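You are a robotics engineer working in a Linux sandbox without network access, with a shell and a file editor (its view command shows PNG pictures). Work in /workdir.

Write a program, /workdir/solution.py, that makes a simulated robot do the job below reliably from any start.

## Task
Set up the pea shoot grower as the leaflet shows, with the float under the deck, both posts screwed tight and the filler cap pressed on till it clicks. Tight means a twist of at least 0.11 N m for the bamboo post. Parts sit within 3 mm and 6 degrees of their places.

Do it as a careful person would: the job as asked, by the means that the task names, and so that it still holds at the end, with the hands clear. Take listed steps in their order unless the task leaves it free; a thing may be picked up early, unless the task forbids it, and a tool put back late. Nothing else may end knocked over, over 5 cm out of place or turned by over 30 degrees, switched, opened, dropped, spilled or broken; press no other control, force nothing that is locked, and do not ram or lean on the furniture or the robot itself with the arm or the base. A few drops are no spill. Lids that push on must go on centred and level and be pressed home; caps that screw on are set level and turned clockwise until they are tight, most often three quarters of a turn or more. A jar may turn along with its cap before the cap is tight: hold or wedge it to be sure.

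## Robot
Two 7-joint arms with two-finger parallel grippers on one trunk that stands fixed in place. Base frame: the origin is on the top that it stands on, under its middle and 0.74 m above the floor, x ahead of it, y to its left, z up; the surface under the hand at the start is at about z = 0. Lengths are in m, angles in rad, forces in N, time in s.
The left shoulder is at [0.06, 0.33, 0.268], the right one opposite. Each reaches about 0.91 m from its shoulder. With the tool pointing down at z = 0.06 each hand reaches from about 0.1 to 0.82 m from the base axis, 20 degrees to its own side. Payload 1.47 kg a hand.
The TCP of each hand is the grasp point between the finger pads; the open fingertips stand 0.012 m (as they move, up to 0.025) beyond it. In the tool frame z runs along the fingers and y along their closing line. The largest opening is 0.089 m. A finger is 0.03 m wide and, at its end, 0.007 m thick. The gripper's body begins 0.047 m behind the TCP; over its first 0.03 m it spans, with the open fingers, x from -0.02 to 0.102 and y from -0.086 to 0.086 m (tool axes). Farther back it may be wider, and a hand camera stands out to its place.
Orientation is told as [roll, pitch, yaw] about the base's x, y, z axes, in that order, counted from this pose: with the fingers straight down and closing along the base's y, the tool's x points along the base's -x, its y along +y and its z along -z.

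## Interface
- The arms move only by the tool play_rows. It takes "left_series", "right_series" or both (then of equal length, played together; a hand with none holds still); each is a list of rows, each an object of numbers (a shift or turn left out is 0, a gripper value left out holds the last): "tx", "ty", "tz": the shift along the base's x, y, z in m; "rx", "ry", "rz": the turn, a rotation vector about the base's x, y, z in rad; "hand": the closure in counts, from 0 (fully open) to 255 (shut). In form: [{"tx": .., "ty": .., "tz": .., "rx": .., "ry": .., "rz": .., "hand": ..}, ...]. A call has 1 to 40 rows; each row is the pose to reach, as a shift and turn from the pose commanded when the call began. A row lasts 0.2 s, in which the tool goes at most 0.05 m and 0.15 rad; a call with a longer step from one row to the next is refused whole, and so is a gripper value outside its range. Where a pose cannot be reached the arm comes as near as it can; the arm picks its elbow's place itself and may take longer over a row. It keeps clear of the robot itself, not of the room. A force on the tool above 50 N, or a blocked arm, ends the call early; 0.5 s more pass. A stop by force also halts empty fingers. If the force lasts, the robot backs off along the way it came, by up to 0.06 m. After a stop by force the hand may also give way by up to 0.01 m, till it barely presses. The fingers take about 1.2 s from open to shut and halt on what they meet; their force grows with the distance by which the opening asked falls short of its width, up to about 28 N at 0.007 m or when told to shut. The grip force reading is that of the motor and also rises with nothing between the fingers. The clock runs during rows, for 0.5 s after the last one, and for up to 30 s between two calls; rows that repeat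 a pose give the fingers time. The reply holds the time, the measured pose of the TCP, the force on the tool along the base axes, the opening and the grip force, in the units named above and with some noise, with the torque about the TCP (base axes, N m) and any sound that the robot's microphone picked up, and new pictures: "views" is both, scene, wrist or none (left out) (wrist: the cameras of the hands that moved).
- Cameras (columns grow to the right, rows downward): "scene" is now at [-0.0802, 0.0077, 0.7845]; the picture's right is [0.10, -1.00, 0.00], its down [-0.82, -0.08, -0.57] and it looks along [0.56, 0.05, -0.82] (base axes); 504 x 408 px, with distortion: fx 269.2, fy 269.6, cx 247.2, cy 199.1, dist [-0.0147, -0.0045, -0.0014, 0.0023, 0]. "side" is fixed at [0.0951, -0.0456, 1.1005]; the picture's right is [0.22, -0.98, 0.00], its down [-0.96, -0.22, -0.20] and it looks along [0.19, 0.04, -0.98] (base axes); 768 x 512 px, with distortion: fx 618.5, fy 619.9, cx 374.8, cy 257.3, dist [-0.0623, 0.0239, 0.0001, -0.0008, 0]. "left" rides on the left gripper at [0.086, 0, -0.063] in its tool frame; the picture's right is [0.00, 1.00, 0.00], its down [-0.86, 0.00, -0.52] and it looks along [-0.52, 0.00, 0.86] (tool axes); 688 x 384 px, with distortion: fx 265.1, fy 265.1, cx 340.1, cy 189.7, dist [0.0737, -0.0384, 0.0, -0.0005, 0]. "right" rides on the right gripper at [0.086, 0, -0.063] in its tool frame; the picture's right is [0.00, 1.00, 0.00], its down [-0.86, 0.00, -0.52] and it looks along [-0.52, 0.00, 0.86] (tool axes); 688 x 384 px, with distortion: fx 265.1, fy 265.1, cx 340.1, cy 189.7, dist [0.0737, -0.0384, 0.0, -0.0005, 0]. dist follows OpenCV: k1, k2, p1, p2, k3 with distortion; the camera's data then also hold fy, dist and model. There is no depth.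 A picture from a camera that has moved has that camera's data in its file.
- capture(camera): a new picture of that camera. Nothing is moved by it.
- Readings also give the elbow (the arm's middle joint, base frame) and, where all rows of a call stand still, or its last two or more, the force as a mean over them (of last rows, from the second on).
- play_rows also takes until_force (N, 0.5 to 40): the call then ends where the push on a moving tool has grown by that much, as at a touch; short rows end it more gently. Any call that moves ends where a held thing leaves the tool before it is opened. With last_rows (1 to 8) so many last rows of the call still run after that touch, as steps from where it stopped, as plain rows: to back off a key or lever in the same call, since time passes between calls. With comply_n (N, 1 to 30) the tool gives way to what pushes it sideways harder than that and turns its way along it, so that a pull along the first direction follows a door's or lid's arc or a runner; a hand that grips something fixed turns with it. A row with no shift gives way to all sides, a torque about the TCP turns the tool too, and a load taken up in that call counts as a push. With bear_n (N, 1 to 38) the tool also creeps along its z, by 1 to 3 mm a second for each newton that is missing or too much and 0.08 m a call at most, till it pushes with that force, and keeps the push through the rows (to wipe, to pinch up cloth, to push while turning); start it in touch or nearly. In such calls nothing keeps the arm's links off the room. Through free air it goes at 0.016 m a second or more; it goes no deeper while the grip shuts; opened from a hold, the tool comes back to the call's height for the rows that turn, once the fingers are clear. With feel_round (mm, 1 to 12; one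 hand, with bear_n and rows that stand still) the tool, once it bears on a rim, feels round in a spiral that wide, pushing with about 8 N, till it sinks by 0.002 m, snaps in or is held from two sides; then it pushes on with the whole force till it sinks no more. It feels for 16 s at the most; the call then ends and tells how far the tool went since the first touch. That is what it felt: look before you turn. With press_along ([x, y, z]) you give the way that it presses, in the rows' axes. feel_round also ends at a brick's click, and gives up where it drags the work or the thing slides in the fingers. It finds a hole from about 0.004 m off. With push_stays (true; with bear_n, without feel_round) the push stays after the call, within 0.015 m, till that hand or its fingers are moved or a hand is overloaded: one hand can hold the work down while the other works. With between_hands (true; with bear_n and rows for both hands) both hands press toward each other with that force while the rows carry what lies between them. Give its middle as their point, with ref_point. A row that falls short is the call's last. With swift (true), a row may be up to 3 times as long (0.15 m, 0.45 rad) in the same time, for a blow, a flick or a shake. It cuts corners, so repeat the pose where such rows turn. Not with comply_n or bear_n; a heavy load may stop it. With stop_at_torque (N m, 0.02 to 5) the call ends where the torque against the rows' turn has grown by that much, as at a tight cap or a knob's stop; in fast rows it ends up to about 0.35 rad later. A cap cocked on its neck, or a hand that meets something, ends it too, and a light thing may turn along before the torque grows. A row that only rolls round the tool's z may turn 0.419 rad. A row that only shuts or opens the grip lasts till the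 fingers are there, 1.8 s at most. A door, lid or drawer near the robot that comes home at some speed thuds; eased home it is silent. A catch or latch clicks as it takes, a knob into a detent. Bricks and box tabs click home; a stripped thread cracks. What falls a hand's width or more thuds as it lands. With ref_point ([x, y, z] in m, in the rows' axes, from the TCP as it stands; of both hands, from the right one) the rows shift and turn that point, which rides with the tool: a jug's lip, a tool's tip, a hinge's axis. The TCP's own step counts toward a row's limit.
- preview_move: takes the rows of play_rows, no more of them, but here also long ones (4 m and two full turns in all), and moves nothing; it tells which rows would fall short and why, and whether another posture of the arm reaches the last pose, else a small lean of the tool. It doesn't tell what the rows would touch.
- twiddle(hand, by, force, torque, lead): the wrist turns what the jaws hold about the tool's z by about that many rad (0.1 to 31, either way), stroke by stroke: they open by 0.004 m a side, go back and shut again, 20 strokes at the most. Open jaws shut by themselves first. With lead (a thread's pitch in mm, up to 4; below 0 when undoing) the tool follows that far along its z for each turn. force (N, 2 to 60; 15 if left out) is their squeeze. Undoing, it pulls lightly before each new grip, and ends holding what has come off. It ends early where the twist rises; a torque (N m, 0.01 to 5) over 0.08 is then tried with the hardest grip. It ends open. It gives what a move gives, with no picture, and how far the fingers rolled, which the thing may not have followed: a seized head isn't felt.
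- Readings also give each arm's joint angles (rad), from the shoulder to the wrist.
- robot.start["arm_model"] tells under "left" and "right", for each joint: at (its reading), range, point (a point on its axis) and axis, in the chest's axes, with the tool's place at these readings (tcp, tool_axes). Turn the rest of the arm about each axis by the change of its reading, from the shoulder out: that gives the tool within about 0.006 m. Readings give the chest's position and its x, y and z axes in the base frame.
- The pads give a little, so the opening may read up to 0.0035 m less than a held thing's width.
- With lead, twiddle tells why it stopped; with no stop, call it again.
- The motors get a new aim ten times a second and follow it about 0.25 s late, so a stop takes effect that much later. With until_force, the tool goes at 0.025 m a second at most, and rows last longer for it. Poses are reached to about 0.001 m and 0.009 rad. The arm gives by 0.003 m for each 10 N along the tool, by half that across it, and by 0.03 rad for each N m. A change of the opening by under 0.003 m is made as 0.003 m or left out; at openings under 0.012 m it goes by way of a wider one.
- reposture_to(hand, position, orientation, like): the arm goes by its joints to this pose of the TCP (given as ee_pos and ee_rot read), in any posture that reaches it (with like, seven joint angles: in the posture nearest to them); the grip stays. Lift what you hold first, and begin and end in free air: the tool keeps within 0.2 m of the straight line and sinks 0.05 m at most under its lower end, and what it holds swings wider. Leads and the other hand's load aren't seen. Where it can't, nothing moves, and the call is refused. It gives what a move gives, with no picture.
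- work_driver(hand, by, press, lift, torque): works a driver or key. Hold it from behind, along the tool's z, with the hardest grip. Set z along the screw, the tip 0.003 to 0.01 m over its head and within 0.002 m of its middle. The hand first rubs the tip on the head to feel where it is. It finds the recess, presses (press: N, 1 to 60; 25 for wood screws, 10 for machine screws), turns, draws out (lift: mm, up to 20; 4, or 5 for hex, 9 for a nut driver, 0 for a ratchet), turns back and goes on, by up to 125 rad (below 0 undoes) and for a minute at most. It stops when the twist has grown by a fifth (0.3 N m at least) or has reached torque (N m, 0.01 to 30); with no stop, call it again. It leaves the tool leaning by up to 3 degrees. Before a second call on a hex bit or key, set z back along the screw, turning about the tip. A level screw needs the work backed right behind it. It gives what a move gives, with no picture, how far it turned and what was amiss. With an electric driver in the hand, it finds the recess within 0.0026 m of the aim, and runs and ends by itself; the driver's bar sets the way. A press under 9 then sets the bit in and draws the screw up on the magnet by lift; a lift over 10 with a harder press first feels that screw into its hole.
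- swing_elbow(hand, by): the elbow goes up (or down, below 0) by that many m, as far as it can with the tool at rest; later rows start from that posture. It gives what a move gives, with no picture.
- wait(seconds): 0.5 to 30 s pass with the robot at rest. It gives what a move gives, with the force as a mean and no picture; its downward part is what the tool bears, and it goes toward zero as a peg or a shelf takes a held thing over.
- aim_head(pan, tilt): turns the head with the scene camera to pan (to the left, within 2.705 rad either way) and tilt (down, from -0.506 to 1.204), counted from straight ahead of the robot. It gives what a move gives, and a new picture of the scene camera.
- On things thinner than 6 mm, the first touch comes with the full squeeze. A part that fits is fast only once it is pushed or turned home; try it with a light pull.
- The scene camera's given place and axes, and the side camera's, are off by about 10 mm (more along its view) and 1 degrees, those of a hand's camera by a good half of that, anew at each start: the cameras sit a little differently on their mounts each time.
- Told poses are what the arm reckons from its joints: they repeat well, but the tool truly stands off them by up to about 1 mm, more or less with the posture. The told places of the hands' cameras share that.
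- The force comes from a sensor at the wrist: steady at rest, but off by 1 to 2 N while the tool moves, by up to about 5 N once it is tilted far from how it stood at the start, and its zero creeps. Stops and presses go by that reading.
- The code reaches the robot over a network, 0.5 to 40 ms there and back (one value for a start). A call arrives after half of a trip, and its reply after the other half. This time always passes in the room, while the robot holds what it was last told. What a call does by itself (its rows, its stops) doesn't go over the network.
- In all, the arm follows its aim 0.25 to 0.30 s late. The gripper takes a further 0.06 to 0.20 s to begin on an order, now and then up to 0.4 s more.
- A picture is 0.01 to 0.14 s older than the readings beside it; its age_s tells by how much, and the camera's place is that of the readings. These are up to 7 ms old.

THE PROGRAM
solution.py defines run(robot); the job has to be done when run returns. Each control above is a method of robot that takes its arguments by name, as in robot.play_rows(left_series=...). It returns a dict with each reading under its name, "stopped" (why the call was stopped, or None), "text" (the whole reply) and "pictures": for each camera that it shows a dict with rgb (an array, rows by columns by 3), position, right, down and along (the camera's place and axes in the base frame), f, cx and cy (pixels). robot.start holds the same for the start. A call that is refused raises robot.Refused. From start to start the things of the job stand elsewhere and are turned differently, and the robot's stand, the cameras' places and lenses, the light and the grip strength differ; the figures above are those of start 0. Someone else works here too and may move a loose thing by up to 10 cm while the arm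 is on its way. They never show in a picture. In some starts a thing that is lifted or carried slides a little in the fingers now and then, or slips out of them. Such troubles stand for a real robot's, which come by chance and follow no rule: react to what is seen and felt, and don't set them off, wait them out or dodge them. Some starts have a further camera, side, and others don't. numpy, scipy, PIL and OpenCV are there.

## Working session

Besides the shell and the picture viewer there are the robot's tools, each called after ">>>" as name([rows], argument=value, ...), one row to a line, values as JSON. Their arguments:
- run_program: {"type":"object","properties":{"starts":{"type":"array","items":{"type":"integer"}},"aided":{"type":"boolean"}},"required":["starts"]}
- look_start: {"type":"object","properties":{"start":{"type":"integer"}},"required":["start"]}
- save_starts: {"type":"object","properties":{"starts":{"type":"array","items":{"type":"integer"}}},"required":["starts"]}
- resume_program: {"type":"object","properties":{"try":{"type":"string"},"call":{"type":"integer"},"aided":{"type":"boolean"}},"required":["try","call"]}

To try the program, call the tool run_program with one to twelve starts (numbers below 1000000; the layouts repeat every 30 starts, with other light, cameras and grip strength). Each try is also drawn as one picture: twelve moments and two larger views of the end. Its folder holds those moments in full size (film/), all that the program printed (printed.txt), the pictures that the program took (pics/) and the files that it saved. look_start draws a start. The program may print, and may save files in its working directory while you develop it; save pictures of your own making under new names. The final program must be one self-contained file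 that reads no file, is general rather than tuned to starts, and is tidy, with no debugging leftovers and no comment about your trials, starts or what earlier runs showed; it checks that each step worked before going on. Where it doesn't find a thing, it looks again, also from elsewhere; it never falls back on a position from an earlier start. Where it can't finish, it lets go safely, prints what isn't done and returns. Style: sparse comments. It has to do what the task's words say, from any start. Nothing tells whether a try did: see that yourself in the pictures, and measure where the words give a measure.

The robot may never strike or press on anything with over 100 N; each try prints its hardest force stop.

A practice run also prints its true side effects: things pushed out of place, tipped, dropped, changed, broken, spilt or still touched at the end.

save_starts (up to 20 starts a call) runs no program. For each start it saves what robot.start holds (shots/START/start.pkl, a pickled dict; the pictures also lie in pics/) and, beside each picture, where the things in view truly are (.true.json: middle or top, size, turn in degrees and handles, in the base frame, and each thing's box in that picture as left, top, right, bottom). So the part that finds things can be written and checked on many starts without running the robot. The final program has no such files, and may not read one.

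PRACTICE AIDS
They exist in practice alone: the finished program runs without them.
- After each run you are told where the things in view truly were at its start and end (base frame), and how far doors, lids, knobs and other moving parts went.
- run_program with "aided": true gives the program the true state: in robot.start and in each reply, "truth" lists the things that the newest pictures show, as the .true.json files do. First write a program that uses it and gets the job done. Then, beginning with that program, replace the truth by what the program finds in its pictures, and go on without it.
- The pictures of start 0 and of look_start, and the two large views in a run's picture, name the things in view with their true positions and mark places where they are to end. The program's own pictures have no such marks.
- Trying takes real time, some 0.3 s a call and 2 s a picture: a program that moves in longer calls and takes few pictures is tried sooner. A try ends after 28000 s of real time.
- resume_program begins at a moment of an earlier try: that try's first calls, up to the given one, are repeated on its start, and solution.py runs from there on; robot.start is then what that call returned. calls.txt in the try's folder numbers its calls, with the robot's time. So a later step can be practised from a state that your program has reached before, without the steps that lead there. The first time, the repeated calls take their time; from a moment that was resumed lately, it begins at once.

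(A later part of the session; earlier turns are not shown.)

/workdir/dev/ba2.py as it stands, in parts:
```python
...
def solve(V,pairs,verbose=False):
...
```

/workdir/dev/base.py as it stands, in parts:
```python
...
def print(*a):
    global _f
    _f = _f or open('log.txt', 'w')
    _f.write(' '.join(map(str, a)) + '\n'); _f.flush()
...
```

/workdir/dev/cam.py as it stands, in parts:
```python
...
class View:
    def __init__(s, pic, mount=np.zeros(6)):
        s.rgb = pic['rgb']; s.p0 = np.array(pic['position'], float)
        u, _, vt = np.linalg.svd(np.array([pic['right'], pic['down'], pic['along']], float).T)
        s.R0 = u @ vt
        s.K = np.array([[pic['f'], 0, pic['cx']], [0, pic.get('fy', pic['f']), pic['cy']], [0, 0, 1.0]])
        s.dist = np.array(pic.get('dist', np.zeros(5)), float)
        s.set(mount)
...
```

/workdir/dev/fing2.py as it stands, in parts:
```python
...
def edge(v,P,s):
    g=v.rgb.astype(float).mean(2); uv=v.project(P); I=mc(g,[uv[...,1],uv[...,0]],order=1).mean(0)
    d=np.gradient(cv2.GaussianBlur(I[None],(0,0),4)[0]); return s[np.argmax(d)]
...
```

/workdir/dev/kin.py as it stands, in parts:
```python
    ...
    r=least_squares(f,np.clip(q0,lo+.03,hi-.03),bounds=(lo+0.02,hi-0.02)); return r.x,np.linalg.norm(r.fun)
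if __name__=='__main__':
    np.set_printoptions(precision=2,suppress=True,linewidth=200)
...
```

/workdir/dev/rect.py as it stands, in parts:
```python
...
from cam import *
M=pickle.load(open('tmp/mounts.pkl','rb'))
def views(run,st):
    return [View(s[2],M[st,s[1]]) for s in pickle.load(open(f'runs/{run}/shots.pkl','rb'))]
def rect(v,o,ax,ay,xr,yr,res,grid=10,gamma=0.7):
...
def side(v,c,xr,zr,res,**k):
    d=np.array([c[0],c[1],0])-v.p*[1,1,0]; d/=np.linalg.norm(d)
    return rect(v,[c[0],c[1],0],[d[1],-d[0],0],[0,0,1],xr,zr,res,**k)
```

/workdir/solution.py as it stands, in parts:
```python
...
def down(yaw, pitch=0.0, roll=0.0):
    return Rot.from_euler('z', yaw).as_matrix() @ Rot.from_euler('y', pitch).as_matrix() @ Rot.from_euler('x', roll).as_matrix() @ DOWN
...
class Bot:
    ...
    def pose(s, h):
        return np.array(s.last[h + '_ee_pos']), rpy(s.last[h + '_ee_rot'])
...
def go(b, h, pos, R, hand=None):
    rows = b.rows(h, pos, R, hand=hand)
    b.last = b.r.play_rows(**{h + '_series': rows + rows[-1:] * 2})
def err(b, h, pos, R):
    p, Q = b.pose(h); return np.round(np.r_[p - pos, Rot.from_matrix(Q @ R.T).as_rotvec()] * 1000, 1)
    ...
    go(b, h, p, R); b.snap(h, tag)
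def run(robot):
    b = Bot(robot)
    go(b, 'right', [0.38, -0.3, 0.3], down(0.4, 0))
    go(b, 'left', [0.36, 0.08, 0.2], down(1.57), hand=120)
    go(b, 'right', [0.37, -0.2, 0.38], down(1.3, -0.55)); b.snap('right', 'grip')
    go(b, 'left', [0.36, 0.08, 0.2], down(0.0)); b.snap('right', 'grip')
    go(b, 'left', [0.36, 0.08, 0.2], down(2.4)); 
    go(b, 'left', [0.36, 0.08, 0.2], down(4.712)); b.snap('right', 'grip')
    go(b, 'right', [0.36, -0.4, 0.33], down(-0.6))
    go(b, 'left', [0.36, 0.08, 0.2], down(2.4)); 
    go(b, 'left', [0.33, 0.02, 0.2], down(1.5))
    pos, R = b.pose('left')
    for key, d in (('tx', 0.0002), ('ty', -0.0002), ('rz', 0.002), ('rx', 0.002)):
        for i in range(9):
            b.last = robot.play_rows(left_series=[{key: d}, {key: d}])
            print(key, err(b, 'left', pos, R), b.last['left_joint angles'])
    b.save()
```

```bash
cd /workdir; cat runs/008_start0/log.txt; python3 -c "
import sys; sys.path.insert(0,'dev')
from rect import *
S=pickle.load(open('runs/008_start0/shots.pkl','rb')); V=views('008_start0',0); A=[]
for i,ax in ((0,1),(1,0),(2,1)):
    s=S[i][3]; R=Rot.from_euler('xyz',s['left_ee_rot']).as_matrix()@np.diag([-1,1,-1.]); p=np.array(s['left_ee_pos'])
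    print(np.round((V[i].p-p)@R,3))
    A.append(rect(V[i],p,R[:,ax],-R[:,2],(-120,120),(-40,220),0.42,gamma=0.6))
cv2.imwrite('tmp/a.png',np.hstack(A))
"
```

```text
tx [0.  0.  0.1 0.  0.  0. ] [0.653, -0.169, 0.194, 2.306, 0.037, 0.998, -0.815]
tx [0. 0. 0. 0. 0. 0.] [0.653, -0.169, 0.194, 2.306, 0.037, 0.998, -0.815]
tx [ 1.3  0.1 -0.1  0.   0.   0. ] [0.651, -0.168, 0.192, 2.304, 0.037, 0.998, -0.817]
tx [ 1.2  0.  -0.1  0.   0.   0. ] [0.651, -0.168, 0.192, 2.304, 0.037, 0.998, -0.817]
tx [ 1.2  0.  -0.1  0.   0.   0. ] [0.651, -0.168, 0.192, 2.304, 0.037, 0.998, -0.817]
tx [ 1.2  0.  -0.1  0.   0.   0. ] [0.651, -0.168, 0.192, 2.304, 0.037, 0.998, -0.817]
tx [ 1.2  0.  -0.1  0.   0.   0. ] [0.651, -0.168, 0.192, 2.304, 0.037, 0.998, -0.817]
tx [ 1.2  0.  -0.1  0.   0.   0. ] [0.651, -0.168, 0.192, 2.304, 0.037, 0.998, -0.817]
tx [2.2 0.1 0.  0.  0.  0. ] [0.651, -0.166, 0.192, 2.302, 0.035, 0.998, -0.819]
ty [2.1 0.1 0.  0.  0.  0. ] [0.651, -0.166, 0.192, 2.302, 0.035, 0.998, -0.819]
ty [ 2.1 -1.  -0.1  0.   0.   0. ] [0.651, -0.162, 0.194, 2.299, 0.035, 0.998, -0.817]
ty [ 2.1 -1.   0.   0.   0.   0. ] [0.651, -0.162, 0.194, 2.299, 0.035, 0.998, -0.817]
ty [ 2.1 -1.   0.   0.   0.   0. ] [0.651, -0.162, 0.194, 2.299, 0.035, 0.998, -0.817]
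ty [ 2.1 -1.   0.   0.   0.   0. ] [0.651, -0.162, 0.194, 2.299, 0.035, 0.998, -0.817]
ty [ 2.1 -1.   0.   0.   0.   0. ] [0.651, -0.162, 0.194, 2.299, 0.035, 0.998, -0.817]
ty [ 2.4 -1.9 -0.3  0.   0.   0. ] [0.651, -0.159, 0.194, 2.297, 0.035, 0.998, -0.815]
ty [ 2.4 -1.8 -0.3  0.   0.   0. ] [0.651, -0.161, 0.194, 2.297, 0.035, 0.998, -0.815]
ty [ 2.4 -1.8 -0.3  0.   0.   0. ] [0.651, -0.161, 0.194, 2.297, 0.035, 0.998, -0.815]
rz [ 2.4 -1.8 -0.3  0.   0.   0. ] [0.651, -0.161, 0.194, 2.297, 0.035, 0.998, -0.815]
rz [ 2.4 -1.9 -0.3  0.   0.   0. ] [0.651, -0.161, 0.194, 2.297, 0.035, 0.998, -0.815]
rz [ 2.4 -1.9 -0.3  0.   0.   0. ] [0.651, -0.161, 0.194, 2.297, 0.035, 0.998, -0.815]
rz [ 2.4 -1.9 -0.3  0.   0.   0. ] [0.651, -0.161, 0.194, 2.297, 0.035, 0.998, -0.815]
rz [ 2.4 -1.9 -0.3  1.  -0.1  9. ] [0.651, -0.159, 0.195, 2.297, 0.035, 0.998, -0.806]
rz [ 2.4 -1.9 -0.3  1.  -0.1  9. ] [0.651, -0.159, 0.195, 2.297, 0.035, 0.998, -0.806]
rz [ 2.4 -1.8 -0.3  1.  -0.1  9. ] [0.651, -0.159, 0.195, 2.297, 0.035, 0.998, -0.806]
rz [ 2.4 -1.8 -0.3  1.  -0.1  9. ] [0.651, -0.159, 0.195, 2.297, 0.035, 0.998, -0.806]
rz [ 2.4 -1.8 -0.3 -0.1 -1.  17. ] [0.649, -0.159, 0.195, 2.297, 0.035, 0.998, -0.798]
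rx [ 2.4 -1.8 -0.3 -0.1 -1.  17. ] [0.649, -0.159, 0.195, 2.297, 0.035, 0.998, -0.798]
rx [ 2.4 -1.8 -0.4 -0.1 -1.  17. ] [0.651, -0.159, 0.195, 2.297, 0.035, 0.998, -0.798]
rx [ 2.4 -1.9 -0.5  9.  -0.5 17. ] [0.649, -0.154, 0.197, 2.29, 0.028, 1.007, -0.791]
rx [ 2.5 -1.9 -0.4  9.  -0.5 17. ] [0.649, -0.154, 0.197, 2.29, 0.028, 1.007, -0.791]
rx [ 2.5 -1.9 -0.4  9.  -0.5 17. ] [0.649, -0.154, 0.197, 2.29, 0.028, 1.007, -0.791]
rx [ 2.5 -1.9 -0.4  9.  -0.5 17. ] [0.649, -0.154, 0.197, 2.29, 0.028, 1.007, -0.791]
rx [ 2.5 -1.9 -0.4  9.  -0.5 17. ] [0.649, -0.154, 0.197, 2.29, 0.028, 1.007, -0.791]
rx [ 2.5 -2.  -0.4 18.  -0.1 17. ] [0.649, -0.148, 0.201, 2.281, 0.021, 1.014, -0.784]
rx [ 2.5 -2.  -0.4 18.  -0.1 17. ] [0.649, -0.148, 0.201, 2.283, 0.021, 1.014, -0.784]
[ 0.377  0.015 -0.191]
[ 0.015 -0.377 -0.189]
[-0.377 -0.014 -0.191]
```

View /workdir/tmp/a.png

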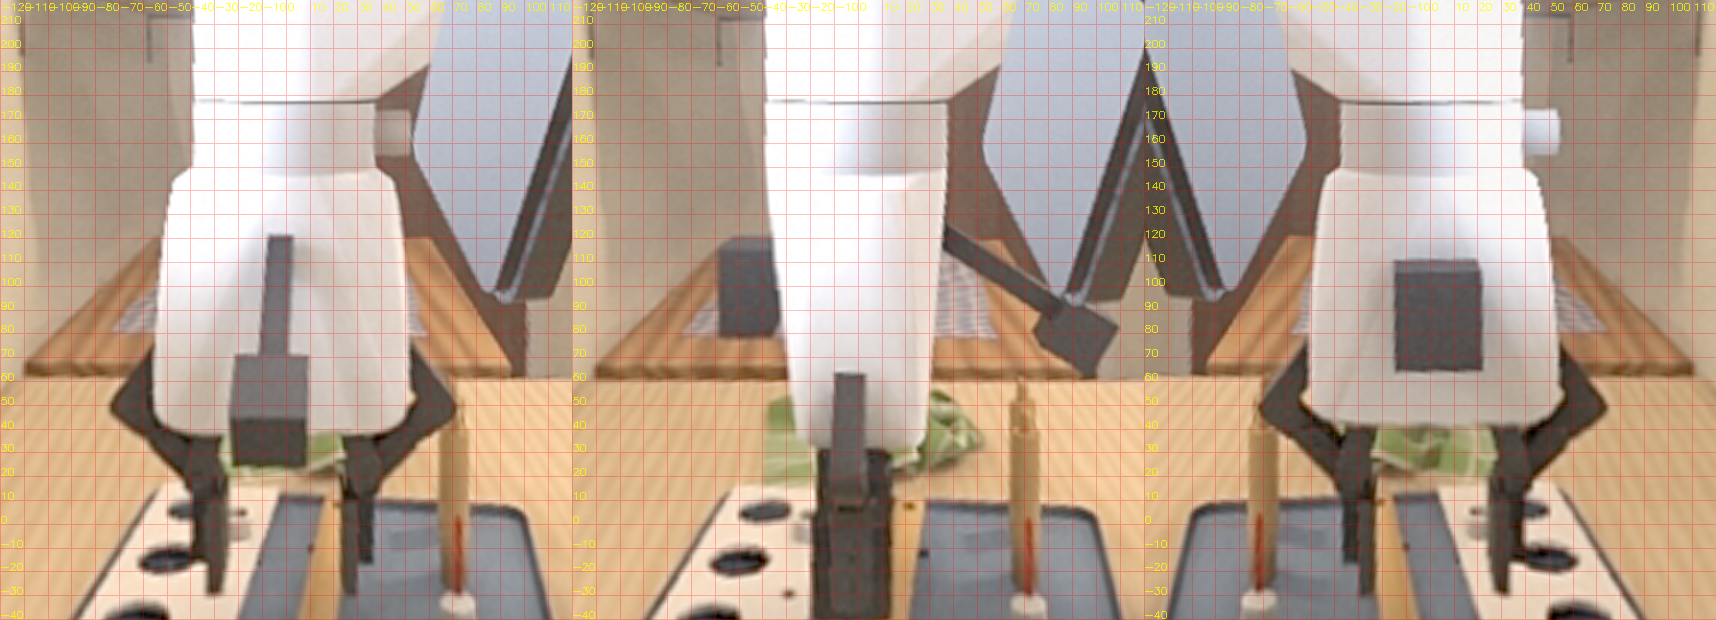

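```bash
cd /workdir; python3 - <<'EOF'
t=open('solution.py').read()
t=t[:t.index('def run(')]+'''def run(robot):
    b = Bot(robot)
    go(b, 'right', [0.36, -0.4, 0.33], down(-0.6))
    go(b, 'left', [0.33, 0.02, 0.2], down(1.5))
    pos, R = b.pose('left')
    rng = np.random.default_rng(0)
    K = ('tx', 'ty', 'tz', 'rx', 'ry', 'rz')
    for w in (1.0, 2.5, 0.5):
        for i in range(9):
            d = rng.uniform(-1, 1, 6) * ([0.0015] * 3 + [0.01] * 3)
            off = d + w * np.array([0.003] * 3 + [0.027] * 3)
            rows = [dict(zip(K, map(float, x))) for x in (off, d, d)]
            b.last = robot.play_rows(left_series=rows)
            pos = pos + d[:3]; R = Rot.from_rotvec(d[3:]).as_matrix() @ R
            e = err(b, 'left', pos, R)
            if i > 6:
                b.last = robot.wait(seconds=0.5); e = (e, err(b, 'left', pos, R))
            print(w, e, b.last['t'])
'''
open('solution.py','w').write(t)
EOF
```

```text
(no output)
```

>>> run_program(starts=[0])

```text
start 0: the program ran to its end; ended at 42 s after 35 calls; force stops 0; side effects: none; picture: runs/009_start0/film.png
truly, at the start (base frame, m): grower trough middle [0.33, 0.02, 0.043], turned -85.0 degrees; water float middle [0.251, 0.321, 0.045], turned -84.0 degrees; pot deck middle [0.446, 0.377, 0.031], turned -84.0 degrees; plant pot middle [0.351, -0.2, 0.032], turned -87.0 degrees; seedling middle [0.246, -0.206, 0.041], turned -87.0 degrees; seedling dome middle [0.456, -0.195, 0.043], turned -87.0 degrees; plant pot middle [0.318, -0.279, 0.032], turned -31.0 degrees; seedling middle [0.251, -0.29, 0.041], turned -87.0 degrees; seedling dome middle [0.46, -0.28, 0.043], turned -87.0 degrees; plant pot middle [0.36, -0.37, 0.032], turned -87.0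 degrees; seedling middle [0.255, -0.375, 0.041], turned -87.0 degrees; seedling dome middle [0.465, -0.365, 0.043], turned -87.0 degrees; bamboo rail middle [0.342, 0.366, 0.018], turned -84.0 degrees; filler cap middle [0.258, 0.262, 0.012], turned -84.0 degrees; bamboo post middle [0.238, 0.451, 0.07], turned -84.0 degrees; bamboo post middle [0.244, 0.386, 0.07], turned -84.0 degrees
truly, at the end (base frame, m): grower trough middle [0.33, 0.02, 0.043], turned -85.0 degrees; water float middle [0.251, 0.321, 0.045], turned -84.0 degrees; pot deck middle [0.446, 0.377, 0.031], turned -84.0 degrees; plant pot middle [0.351, -0.2, 0.032], turned -87.0 degrees; seedling middle [0.246, -0.206, 0.041], turned -87.0 degrees; seedling dome middle [0.456, -0.195, 0.043], turned -87.0 degrees; plant pot middle [0.318, -0.279, 0.032], turned -31.0 degrees; seedling middle [0.251, -0.29, 0.041], turned -87.0 degrees; seedling dome middle [0.46, -0.28, 0.043], turned -87.0 degrees; plant pot middle [0.36, -0.37, 0.032], turned -87.0 degrees; seedling middle [0.255, -0.375, 0.041], turned -87.0 degrees; seedling dome middle [0.465, -0.365, 0.043], turned -87.0 degrees; bamboo rail middle [0.342, 0.366, 0.018], turned -84.0 degrees; filler cap middle [0.258, 0.262, 0.012], turned -84.0 degrees; bamboo post middle [0.238, 0.451, 0.07], turned -84.0 degrees; bamboo post middle [0.244, 0.386, 0.07], turned -84.0 degrees
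```

```bash
cd /workdir; cat runs/009_start0/log.txt
```

```text
1.0 [-0.4  0.7  0.4 -2.3 -5.5 -3.2] 6.6
1.0 [-0.2  0.  -0.1 -2.2 -0.3  1.6] 7.8
1.0 [-0.3  0.7  0.2  1.6 -2.4 -1.2] 8.9
1.0 [-0.3  0.7  0.7 -0.6 -2.1 -5.2] 10.0
1.0 [-0.1  1.   0.2  5.9 -3.9 -0.3] 11.1
1.0 [ 0.1  0.7  0.6 -2.3 -1.2  0.5] 12.3
1.0 [0.  0.6 0.6 0.7 0.4 0.1] 13.4
1.0 (array([-0.1,  1. ,  0.3,  1.5, -0.8, -2.4]), array([-0.1,  1. ,  0.3,  1.5, -0.8, -2.4])) 15.5
1.0 (array([-0.7,  0.5,  0.1, -1.1, -4.7, -0.5]), array([-0.5,  0.4,  0.4, -2.1, -4.6, -0.5])) 17.7
2.5 [-0.5  1.1  0.2  1.8 -2.   3.4] 18.8
2.5 [ 0.1  0.8  0.7 -0.4 -5.   1.9] 19.9
2.5 [ 0.3  0.9  0.4 -1.  -0.9  1.4] 21.1
2.5 [ 0.1  1.   0.9  0.8  1.7 -0.5] 22.2
2.5 [-0.5  0.5  0.7  2.5 -5.  -1.2] 23.3
2.5 [-0.5  0.5  0.8  0.4 -5.7  1.2] 24.4
2.5 [-0.   0.7  0.8 -4.   1.6 -0.9] 25.6
2.5 (array([-0.3,  0.7,  0.8,  1.6,  1.4, -4.5]), array([-0.2,  0.8,  0.7,  1.6,  1.4, -2.5])) 27.7
2.5 (array([ 0. ,  0.4,  0.3, -1.3, -0.4, -1.2]), array([ 0.1,  0.4,  0.4, -1.3, -0.4, -1.2])) 29.8
0.5 [-0.1  0.1  0.2  0.  -5.4 -0.5] 31.0
0.5 [-0.3  0.7  0.9  4.4  1.   0.3] 32.1
0.5 [-0.7  0.6  0.2  0.6 -3.   1.4] 33.2
0.5 [-0.4  0.9  0.8 -0.3 -6.4 -0.6] 34.4
0.5 [-0.1  0.4  0.1  0.4  1.3  0.8] 35.5
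0.5 [-0.1  0.3  0.8  1.8 -0.8 -2.2] 36.6
0.5 [ 0.1  0.6  0.3 -4.7 -0.1  0.2] 37.7
0.5 (array([ 0.1,  0.5,  0.3, -2.2, -3. , -1.8]), array([ 0.2,  0.6,  0.5, -2.2, -3. , -1.8])) 39.9
0.5 (array([-0.4,  0.4,  0.4,  2.5, -2.4, -0.4]), array([-0.4,  0.5,  0.4,  2.5, -2.4, -0.4])) 42.0
```

```bash
cd /workdir; mkdir -p src; cat > src/10_geometry.py <<'EOF'
"""Assembles the pea shoot grower in the order of its leaflet."""
import cv2
import numpy as np
from scipy.optimize import least_squares
from scipy.spatial.transform import Rotation

MM = 0.001
UP = np.array([0.0, 0.0, 1.0])
DOWN = np.diag([-1.0, 1.0, -1.0])


def frame(p=(0, 0, 0), R=None):
    T = np.eye(4)
    T[:3, 3] = p
    if R is not None:
        T[:3, :3] = R
    return T


def spin(vector):
    return Rotation.from_rotvec(vector).as_matrix()


def flat(x, y, z=0.0, yaw=0.0):
    return frame((x, y, z), spin(UP * yaw))


def moved(T, x=0.0, y=0.0, z=0.0):
    return frame((x, y, z)) @ T


def apply(T, points):
    return np.asarray(points, float) @ T[:3, :3].T + T[:3, 3]


def inverse(T):
    return frame(-T[:3, :3].T @ T[:3, 3], T[:3, :3].T)


def wrap(angle):
    return (angle + np.pi) % (2 * np.pi) - np.pi


def unit(v):
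    return v / (np.linalg.norm(v, axis=-1, keepdims=True) + 1e-12)


def heading(T):
    return np.arctan2(T[1, 0] - T[0, 1], T[0, 0] + T[1, 1])


def tilt(T):
    return np.arccos(np.clip(T[2, 2], -1, 1))


def gap(A, B):
    return np.linalg.norm(A[:2, 3] - B[:2, 3])


def swing(a, b):
    """The least rotation that takes direction a to direction b."""
    axis = np.cross(a, b)
    return spin(unit(axis) * np.arctan2(np.linalg.norm(axis), np.dot(a, b)))


def tool_axes(yaw, lean=0.0):
    """Fingers down and the camera facing yaw; lean tips the wrist toward the camera's side."""
    return spin(UP * yaw) @ spin([0, -lean, 0]) @ DOWN


def fingertip(opening):
    return np.interp(opening / MM, [0, 14, 30, 47, 68, 89], [24, 24.7, 24.3, 22.6, 18.5, 12]) * MM


def box(x0, x1, y0, y1, z0, z1):
    return np.array([(x, y, z) for x in (x0, x1) for y in (y0, y1) for z in (z0, z1)]) * MM


def ring(r, z, x=0.0, y=0.0, n=48):
    a = np.arange(n) * 2 * np.pi / n
    return np.c_[x + r * np.cos(a), y + r * np.sin(a), np.full(n, z)] * MM


def lathe(*profile, x=0.0, y=0.0):
    return np.vstack([ring(r, z, x, y) for r, z in profile])
EOF
cat > src/30_vision.py <<'EOF'


CAMERA = frame((0.086, 0, -0.063), [[0, -0.8557, -0.5175], [1, 0, 0], [0, -0.5175, 0.8557]])


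class View:
    """A picture with its camera. mount corrects the told place (shift and turn, camera axes)."""

    def __init__(self, picture, mount=np.zeros(6), opening=None):
        self.rgb = np.asarray(picture["rgb"])
        self.image = cv2.GaussianBlur(self.rgb.astype(np.float32), (0, 0), 0.6)
        u, _, vt = np.linalg.svd(np.array([picture[k] for k in ("right", "down", "along")], float).T)
        self.told = frame(picture["position"], u @ vt)
        self.tool = self.told @ inverse(CAMERA)
        self.f = np.array([picture["f"], picture.get("fy", picture["f"])], float)
        self.c = np.array([picture["cx"], picture["cy"]], float)
        self.dist = np.array(picture.get("dist", np.zeros(5)), float)
        self.remount(mount)
        self.clear = np.zeros(self.rgb.shape[:2], np.uint8)
        self.clear[2:-2, 2:-2] = 1
        if opening is not None:
            self.hide(finger_solids(opening), self.tool, 3)

    def remount(self, mount):
        self.pose = self.told @ frame(mount[:3], spin(mount[3:]))
        self.eye = self.pose[:3, 3]

    def normalised(self, points):
        q = (points - self.eye) @ self.pose[:3, :3]
        return q[..., :2] / np.maximum(q[..., 2:], 0.005)

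    def project(self, points):
        q = self.normalised(np.asarray(points, float))
        x, y = q[..., 0], q[..., 1]
        k1, k2, p1, p2, k3 = self.dist
        r = np.minimum(x * x + y * y, 2.4)
        g = 1 + r * (k1 + r * (k2 + r * k3))
        bent = np.stack([x * g + 2 * p1 * x * y + p2 * (r + 2 * x * x), y * g + p1 * (r + 2 * y * y) + 2 * p2 * x * y], -1)
        return np.clip(bent * self.f + self.c, -1e4, 1e4)

    def bearings(self, pixels):
        K = np.array([[self.f[0], 0, self.c[0]], [0, self.f[1], self.c[1]], [0, 0, 1]])
        q = cv2.undistortPointsIter(np.asarray(pixels, float).reshape(-1, 1, 2), K, self.dist, None, None, (3, 30, 1e-9))
        return unit(np.c_[q.reshape(-1, 2), np.ones(len(q))])

    def hide(self, solids, T, margin=3):
        for solid in solids:
            hull = cv2.convexHull(np.round(self.project(apply(T, solid))).astype(np.int32))
            cv2.fillConvexPoly(self.clear, hull, 0)
            cv2.polylines(self.clear, [hull], True, 0, 2 * margin)
        return self

    def sees(self, pixels):
        h, w = self.clear.shape
        u, v = np.round(pixels[..., 0]).astype(int), np.round(pixels[..., 1]).astype(int)
        return self.clear[np.clip(v, 0, h - 1), np.clip(u, 0, w - 1)] > 0

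    def sample(self, pixels, image=None):
        image = self.image if image is None else image
        q = pixels.reshape(-1, 2).astype(np.float32)
        q = np.r_[q, np.zeros((-len(q) % 1024, 2), np.float32)].reshape(-1, 1024, 2)
        values = cv2.remap(image, q, None, cv2.INTER_LINEAR, borderMode=cv2.BORDER_REPLICATE)
        return values.reshape((-1,) + image.shape[2:])[:pixels.size // 2].reshape(pixels.shape[:-1] + image.shape[2:])


def finger_solids(opening):
    w, tip = opening / MM / 2, fingertip(opening) / MM
    one = [box(-16, 16, w, w + 7, tip - 18, tip - 1), box(-16, 16, w, w + 12, tip - 42, tip - 17),
           np.r_[box(-16, 16, w, w + 17, tip - 42, tip - 40), box(-16, 16, w - 4, w + 40, -44, -42)]]
    return one + [s * [1, -1, 1] for s in one]


def outline(part, T, view, spacing=3.0):
    """Points of the part's visible outline (its own frame), their pixels and outward picture normals."""
    plane = [view.normalised(apply(T, s)) * view.f for s in part.solids]
    corners = [cv2.convexHull(p.astype(np.float32), returnPoints=False)[:, 0] for p in plane]
    points, tangents = [], []
    for i, (solid, p, k) in enumerate(zip(part.solids, plane, corners)):
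        k = np.r_[k, k[0]]
        run = np.r_[0, np.cumsum(np.linalg.norm(np.diff(p[k], axis=0), axis=1))]
        s = np.linspace(0, run[-1], int(np.clip(run[-1] / spacing, 12, 400)), endpoint=False)
        j = np.searchsorted(run, s, "right") - 1
        a, b = solid[k[j]], solid[k[j + 1]]
        P = a + (b - a) * ((s - run[j]) / (run[j + 1] - run[j]))[:, None]
        q = view.normalised(apply(T, P)) * view.f
        keep = np.full(len(P), i not in part.faint)
        for other, (po, ko) in enumerate(zip(plane, corners)):
            if other != i:
                sides = unit(np.roll(po[ko], -1, 0) - po[ko]) @ [[0, -1], [1, 0]]
                keep &= (q @ sides.T - (sides * po[ko]).sum(1)).max(1) > 1.0
        points.append(P[keep])
        tangents.append(unit(b - a)[keep])
    eye = apply(inverse(T), view.eye)
    for x, y, r, bottom, top in part.holes:
        P = ring(r, top, x, y, int(np.clip(3 * r, 20, 60)))
        inward = unit(np.c_[[x * MM, y * MM] - P[:, :2], np.zeros(len(P))])
        P[((eye - P) * inward).sum(1) > 0, 2] = bottom * MM
        points.append(P)
        tangents.append(np.cross(inward, UP) * np.sign(eye[2] - top * MM))
    P, tangents = np.vstack(points), np.vstack(tangents)
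    pixels = view.project(apply(T, P))
    along = unit(view.project(apply(T, P + 1e-4 * tangents)) - pixels)
    keep = view.sees(pixels) & (P[:, 2] >= part.lowest * MM)
    return P[keep], pixels[keep], along[keep] @ [[0, -1], [1, 0]]


def edge_profiles(part, view, pixels, normals, reach):
    """Edge strength along each normal, counted only where the inner side has more of the part's hue."""
    steps = np.arange(-reach - 1.5, reach + 1.6, 0.5)
    line = pixels[:, None] + steps[None, :, None] * normals[:, None]
    across = (normals @ [[0, 1], [-1, 0]])[:, None]
    colour = sum(view.sample(line + k * across) for k in (-1, 0, 1)) / 3
    strength = np.linalg.norm(colour[:, 4:-2] - colour[:, 2:-4], axis=2)
    if part.hue is not None:
        step = np.log((colour[:, :-6] + 6) / (colour[:, 6:] + 6))
        strength *= np.clip(step @ part.hue / 0.05 + 0.3, 0, 1)
    return steps[3:-3], strength


def edge_matches(part, T, view, reach):
    P, pixels, normals = outline(part, T, view)
    if not len(P):
        return P, pixels, normals, np.zeros(0), np.zeros(0)
    steps, strength = edge_profiles(part, view, pixels, normals, reach)
    peaks = (strength[:, 1:-1] >= strength[:, :-2]) & (strength[:, 1:-1] > strength[:, 2:])
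    best = np.argmax(peaks * strength[:, 1:-1] * np.exp(-0.7 * (steps[1:-1] / reach) ** 2), 1)
    i = np.arange(len(P))
    a, b, c = strength[i, best], strength[i, best + 1], strength[i, best + 2]
    offset = steps[best + 1] + 0.25 * np.clip((a - c) / np.minimum(a - 2 * b + c, -1e-6), -1, 1)
    return P, pixels + offset[:, None] * normals, normals, offset, peaks[i, best] * np.clip((b - 2) / 8, 0, 1)


def nudged(T, step, pivot):
    R = spin(step[3:])
    return frame(pivot - R @ pivot + step[:3], R) @ T


def fit(part, T, views, slack, reaches=(6, 4, 2.5, 2, 2), pivot=None, axes=np.eye(3)):
    """Moves the part onto the pictures' edges. slack: likely shift (m) and turn (rad) along axes.

    Returns the pose and the share of the outline that then lies on an edge."""
    slack = np.array(slack, float)
    basis = np.kron(np.eye(2), axes)[:, slack > 0] * slack[slack > 0]
    pivot = T[:3, 3] if pivot is None else pivot
    x = np.zeros(basis.shape[1])
    for reach in reaches:
        found = [(v,) + edge_matches(part, nudged(T, basis @ x, pivot), v, reach) for v in views]
        weight = np.concatenate([m[5] for m in found])
        if weight.sum() < 6:
            return T, 0.0

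        def misfit(x):
            pose = nudged(T, basis @ x, pivot)
            return np.concatenate([((v.project(apply(pose, P)) - at) * n).sum(1) for v, P, at, n, _, _ in found])

        for _ in range(4):
            e = misfit(x)
            J = np.array([(misfit(x + 1e-3 * d) - e) / 1e-3 for d in np.eye(len(x))]).T
            w = weight / (1 + (e / (0.3 * reach)) ** 2) ** 2
            x -= np.linalg.solve(J.T * w @ J + 3 * np.eye(len(x)), J.T * w @ e + 3 * x)
    return nudged(T, basis @ x, pivot), float(np.mean(np.minimum(2 * weight, 1) * (np.abs(misfit(x)) < 1.2)))
EOF
cat > dev/meas.py <<'EOF'
import sys,pickle; sys.path.insert(0,'dev')
exec(open('src/10_geometry.py').read()); exec(open('src/30_vision.py').read())
np.set_printoptions(linewidth=200,suppress=True,precision=2)
M=pickle.load(open('tmp/mounts.pkl','rb'))
class Part:
    def __init__(s,solids,holes=(),hue=None,faint=(),lowest=-1): s.solids=solids; s.holes=holes; s.hue=None if hue is None else np.array(hue,float); s.faint=faint; s.lowest=lowest
def load(run,st): return [(s[0],View(s[2],M[st,s[1]],s[3][s[1]+'_width'])) for s in pickle.load(open(f'runs/{run}/shots.pkl','rb'))]
def draw(v,items,scale=2):
    im=cv2.resize(np.ascontiguousarray(v.rgb[:,:,::-1]),None,fx=scale,fy=scale,interpolation=cv2.INTER_CUBIC)
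    for part,T in items:
        P,px,n=outline(part,T,v)
        for p,d in zip((px+0.5)*scale-0.5,n): cv2.line(im,tuple(np.round(p*16).astype(int)),tuple(np.round((p+d*2)*16).astype(int)),(0,0,255),1,cv2.LINE_AA,4)
    return im
def fitdims(make,d0,T,views,slack):
    d=np.array(d0,float)
    for it in range(4):
        T,q=fit(make(*d),T,views,slack,(5,3,2) if it==0 else (2,2))
        def cost(dd):
            c=0
            for v in views:
                P,px,n=outline(make(*dd),T,v)
                if len(P): 
                    st,s=edge_profiles(make(*dd),v,px,n,0.5); c+=np.sqrt(s[:,1]).mean()
            return c
        for i in range(len(d)):
            g=np.arange(-1.5,1.51,0.15)/(1+it*0.7); c=[cost(d+np.eye(len(d))[i]*x) for x in g]; d[i]+=g[np.argmax(np.convolve(c,[1,2,1],'same'))]
    print('dims',d,'pos',T[:3,3]*1000,'yaw %.2f q %.2f'%(np.degrees(heading(T)),q))
    for v in views:
        t,q=fit(make(*d),T,[v],[s if i in(0,1,5) else 0 for i,s in enumerate(slack)],(3,2,2)); print('    ',(t[:2,3]-T[:2,3])*1000,'%.2f q %.2f'%(np.degrees(wrap(heading(t)-heading(T))),q),end='')
    print()
    return d,T
if __name__=='__main__':
    L=load('007_start0',0); g=lambda t:[v for k,v in L if k==t]
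    mk=lambda a,b,h,l0,l1,ly: Part([box(-a,a,-b,b,0,h),box(l0,l1,b-5,ly,0,h),box(-l1,-l0,b-5,ly,0,h)],hue=(-1,1,0),lowest=60)
    d,T=fitdims(mk,(128,58,70,85,115,88),flat(0.315,0.0187,0,np.radians(-85)),g('trough'),[.005,.005,0,0,0,.05]); ims=[draw(v,[(mk(*d),T)],1.2) for v in g('trough')[2:4]]
    mk=lambda a,b,t,r,px,py,sx,sy,sr: Part([box(-a,a,-b,b,0,t)],[(k*px,py,r,0,t) for k in(-1,0,1)]+[(sx,sy,sr,0,t)],hue=(1,0.5,0))
    d,T=fitdims(mk,(121,51,4,22.5,75,16,40,-30,5),flat(0.446,0.377,0.02,np.radians(-84)),g('deck'),[.005,.005,0.001,0,0,.05]); ims+=[draw(v,[(mk(*d),T)],1.2) for v in g('deck')[1:3]]
    mk=lambda a,b,h,r: Part([box(-a,a,-b,b,0,12)],[(k*h,0,r,12,12) for k in(-1,1)],hue=(1,0,-0.5))
    d,T=fitdims(mk,(116,12,100,5.5),flat(0.342,0.366,0.012,np.radians(-84)),g('row'),[.005,.005,0.001,0,0,.05]); it=[(mk(*d),T)]
    mk=lambda r,h,pr: Part([lathe((r,0),(r,h)),lathe((pr,h),(pr,128),(2.5,132))],hue=(1,0,-1))
    d,T=fitdims(mk,(11,114,4.5),flat(0.244,0.386,0.004),g('row'),[.005,.005,0,0,0,0]); it+=[(mk(*d),T)]
    mk=lambda r,h,pr: Part([lathe((r,0),(r,h)),lathe((pr,h),(pr,78),(1,82))],hue=(1,0,0))
    d,T=fitdims(mk,(12,22,2.5),flat(0.251,0.321,0.004),g('row'),[.005,.005,0,0,0,0]); it+=[(mk(*d),T)]
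    mk=lambda r,h: Part([lathe((r,0),(r,h))],hue=(-1,0,1))
    d,T=fitdims(mk,(15.5,15),flat(0.258,0.262,0.004),g('row'),[.005,.005,0,0,0,0]); it+=[(mk(*d),T)]
    ims.append(draw(g('row')[0],it,1.2))
    mk=lambda r0,r1,r2,h: Part([lathe((r0,0),(r1,h)),lathe((r2,h),(r2,55),(r2-1,56))],hue=(-.3,-.3,-.4))
    d,T=fitdims(mk,(16.5,22,27,44),flat(0.318,-0.279,0.004),g('tray'),[.005,.005,0,0,0,0]); it=[(mk(*d),T)]
    mk=lambda r0,r1,h,r2: Part([lathe((r0,0),(r1,h),(r2,50))],hue=(1,-1,0))
    d,T=fitdims(mk,(12,18,46,15.5),flat(0.251,-0.29,0.004),g('tray'),[.005,.005,0,0,0,0]); it+=[(mk(*d),T)]
    mk=lambda r0,h,r1,r2: Part([lathe((r0,h),(r1,76.5),(r2,78))],hue=(0,1,-1))
    d,T=fitdims(mk,(7,65,8.7,7.3),flat(0.46,-0.28,0.004),g('tray'),[.005,.005,0,0,0,0]); it+=[(mk(*d),T)]
    ims.append(draw(g('tray')[1],it,1.2))
    cv2.imwrite('tmp/a.png',np.vstack([np.hstack(ims[i:i+2]) for i in range(0,6,2)]))
EOF
time python3 dev/meas.py
```

```text
dims [127.31  57.44  70.05  86.   113.99  86.47] pos [315.6   19.72   0.  ] yaw -84.79 q 0.90
     [ 0.04 -0.15] -0.15 q 0.97     [0.05 0.51] 0.13 q 0.98     [-0.03  0.07] 0.04 q 0.88     [-0.32  1.08] 0.16 q 0.82     [0.61 0.03] 0.11 q 0.94     [-0.29 -0.03] 0.04 q 0.94
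dims [120.29  50.78   4.67  23.39  77.33  13.88  38.89 -32.33   5.71] pos [446.99 377.15  20.19] yaw -84.11 q 0.91
     [-0.08  0.41] 0.06 q 0.99     [ 0.14 -0.02] -0.05 q 0.71     [ 0.18 -0.19] 0.02 q 0.99     [-0.24 -0.09] -0.01 q 0.97
dims [115.29  11.8   99.51   5.35] pos [342.42 365.86  11.22] yaw -84.00 q 0.99
     [-0.01 -0.14] -0.03 q 0.99     [-0.02  0.13] 0.05 q 1.00
dims [ 10.7  113.92   4.74] pos [245.52 385.9    4.  ] yaw 0.00 q 0.98
     [-0.06 -0.16] 0.00 q 1.00     [0.12 0.16] 0.00 q 0.99
dims [11.5  23.32  2.76] pos [252.26 321.45   4.  ] yaw 0.00 q 0.75
     [ 0.32 -0.17] 0.00 q 0.49     [0.05 0.04] 0.00 q 1.00
dims [15.2  14.27] pos [258.24 261.69   4.  ] yaw 0.00 q 0.92
     [-0.3  -0.21] 0.00 q 0.94     [0.38 0.05] 0.00 q 1.00
dims [16.33 21.09 27.05 46.11] pos [ 318.93 -278.95    4.  ] yaw 0.00 q 0.93
     [ 0.11 -0.  ] 0.00 q 1.00     [ 0.06 -0.24] 0.00 q 0.96     [-0.36  0.21] 0.00 q 0.92     [-0.05 -0.03] 0.00 q 0.83
dims [11.98 18.05 46.14 16.11] pos [ 251.65 -290.46    4.  ] yaw 0.00 q 0.87
     [ 0.06 -0.07] 0.00 q 0.89     [-0.1  -0.15] 0.00 q 0.95     [-0.31  0.25] 0.00 q 0.83     [ 0.25 -0.03] 0.00 q 0.76
dims [ 7.09 64.96  8.85  8.6 ] pos [ 460.91 -279.4     4.  ] yaw 0.00 q 1.00
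     [ 0.05 -0.12] 0.00 q 1.00     [ 0.12 -0.06] 0.00 q 1.00     [-0.4   0.16] 0.00 q 1.00     [0. 0.] 0.00 q 0.00
real	0m10.812s
user	0m10.724s
sys	0m0.188s
```

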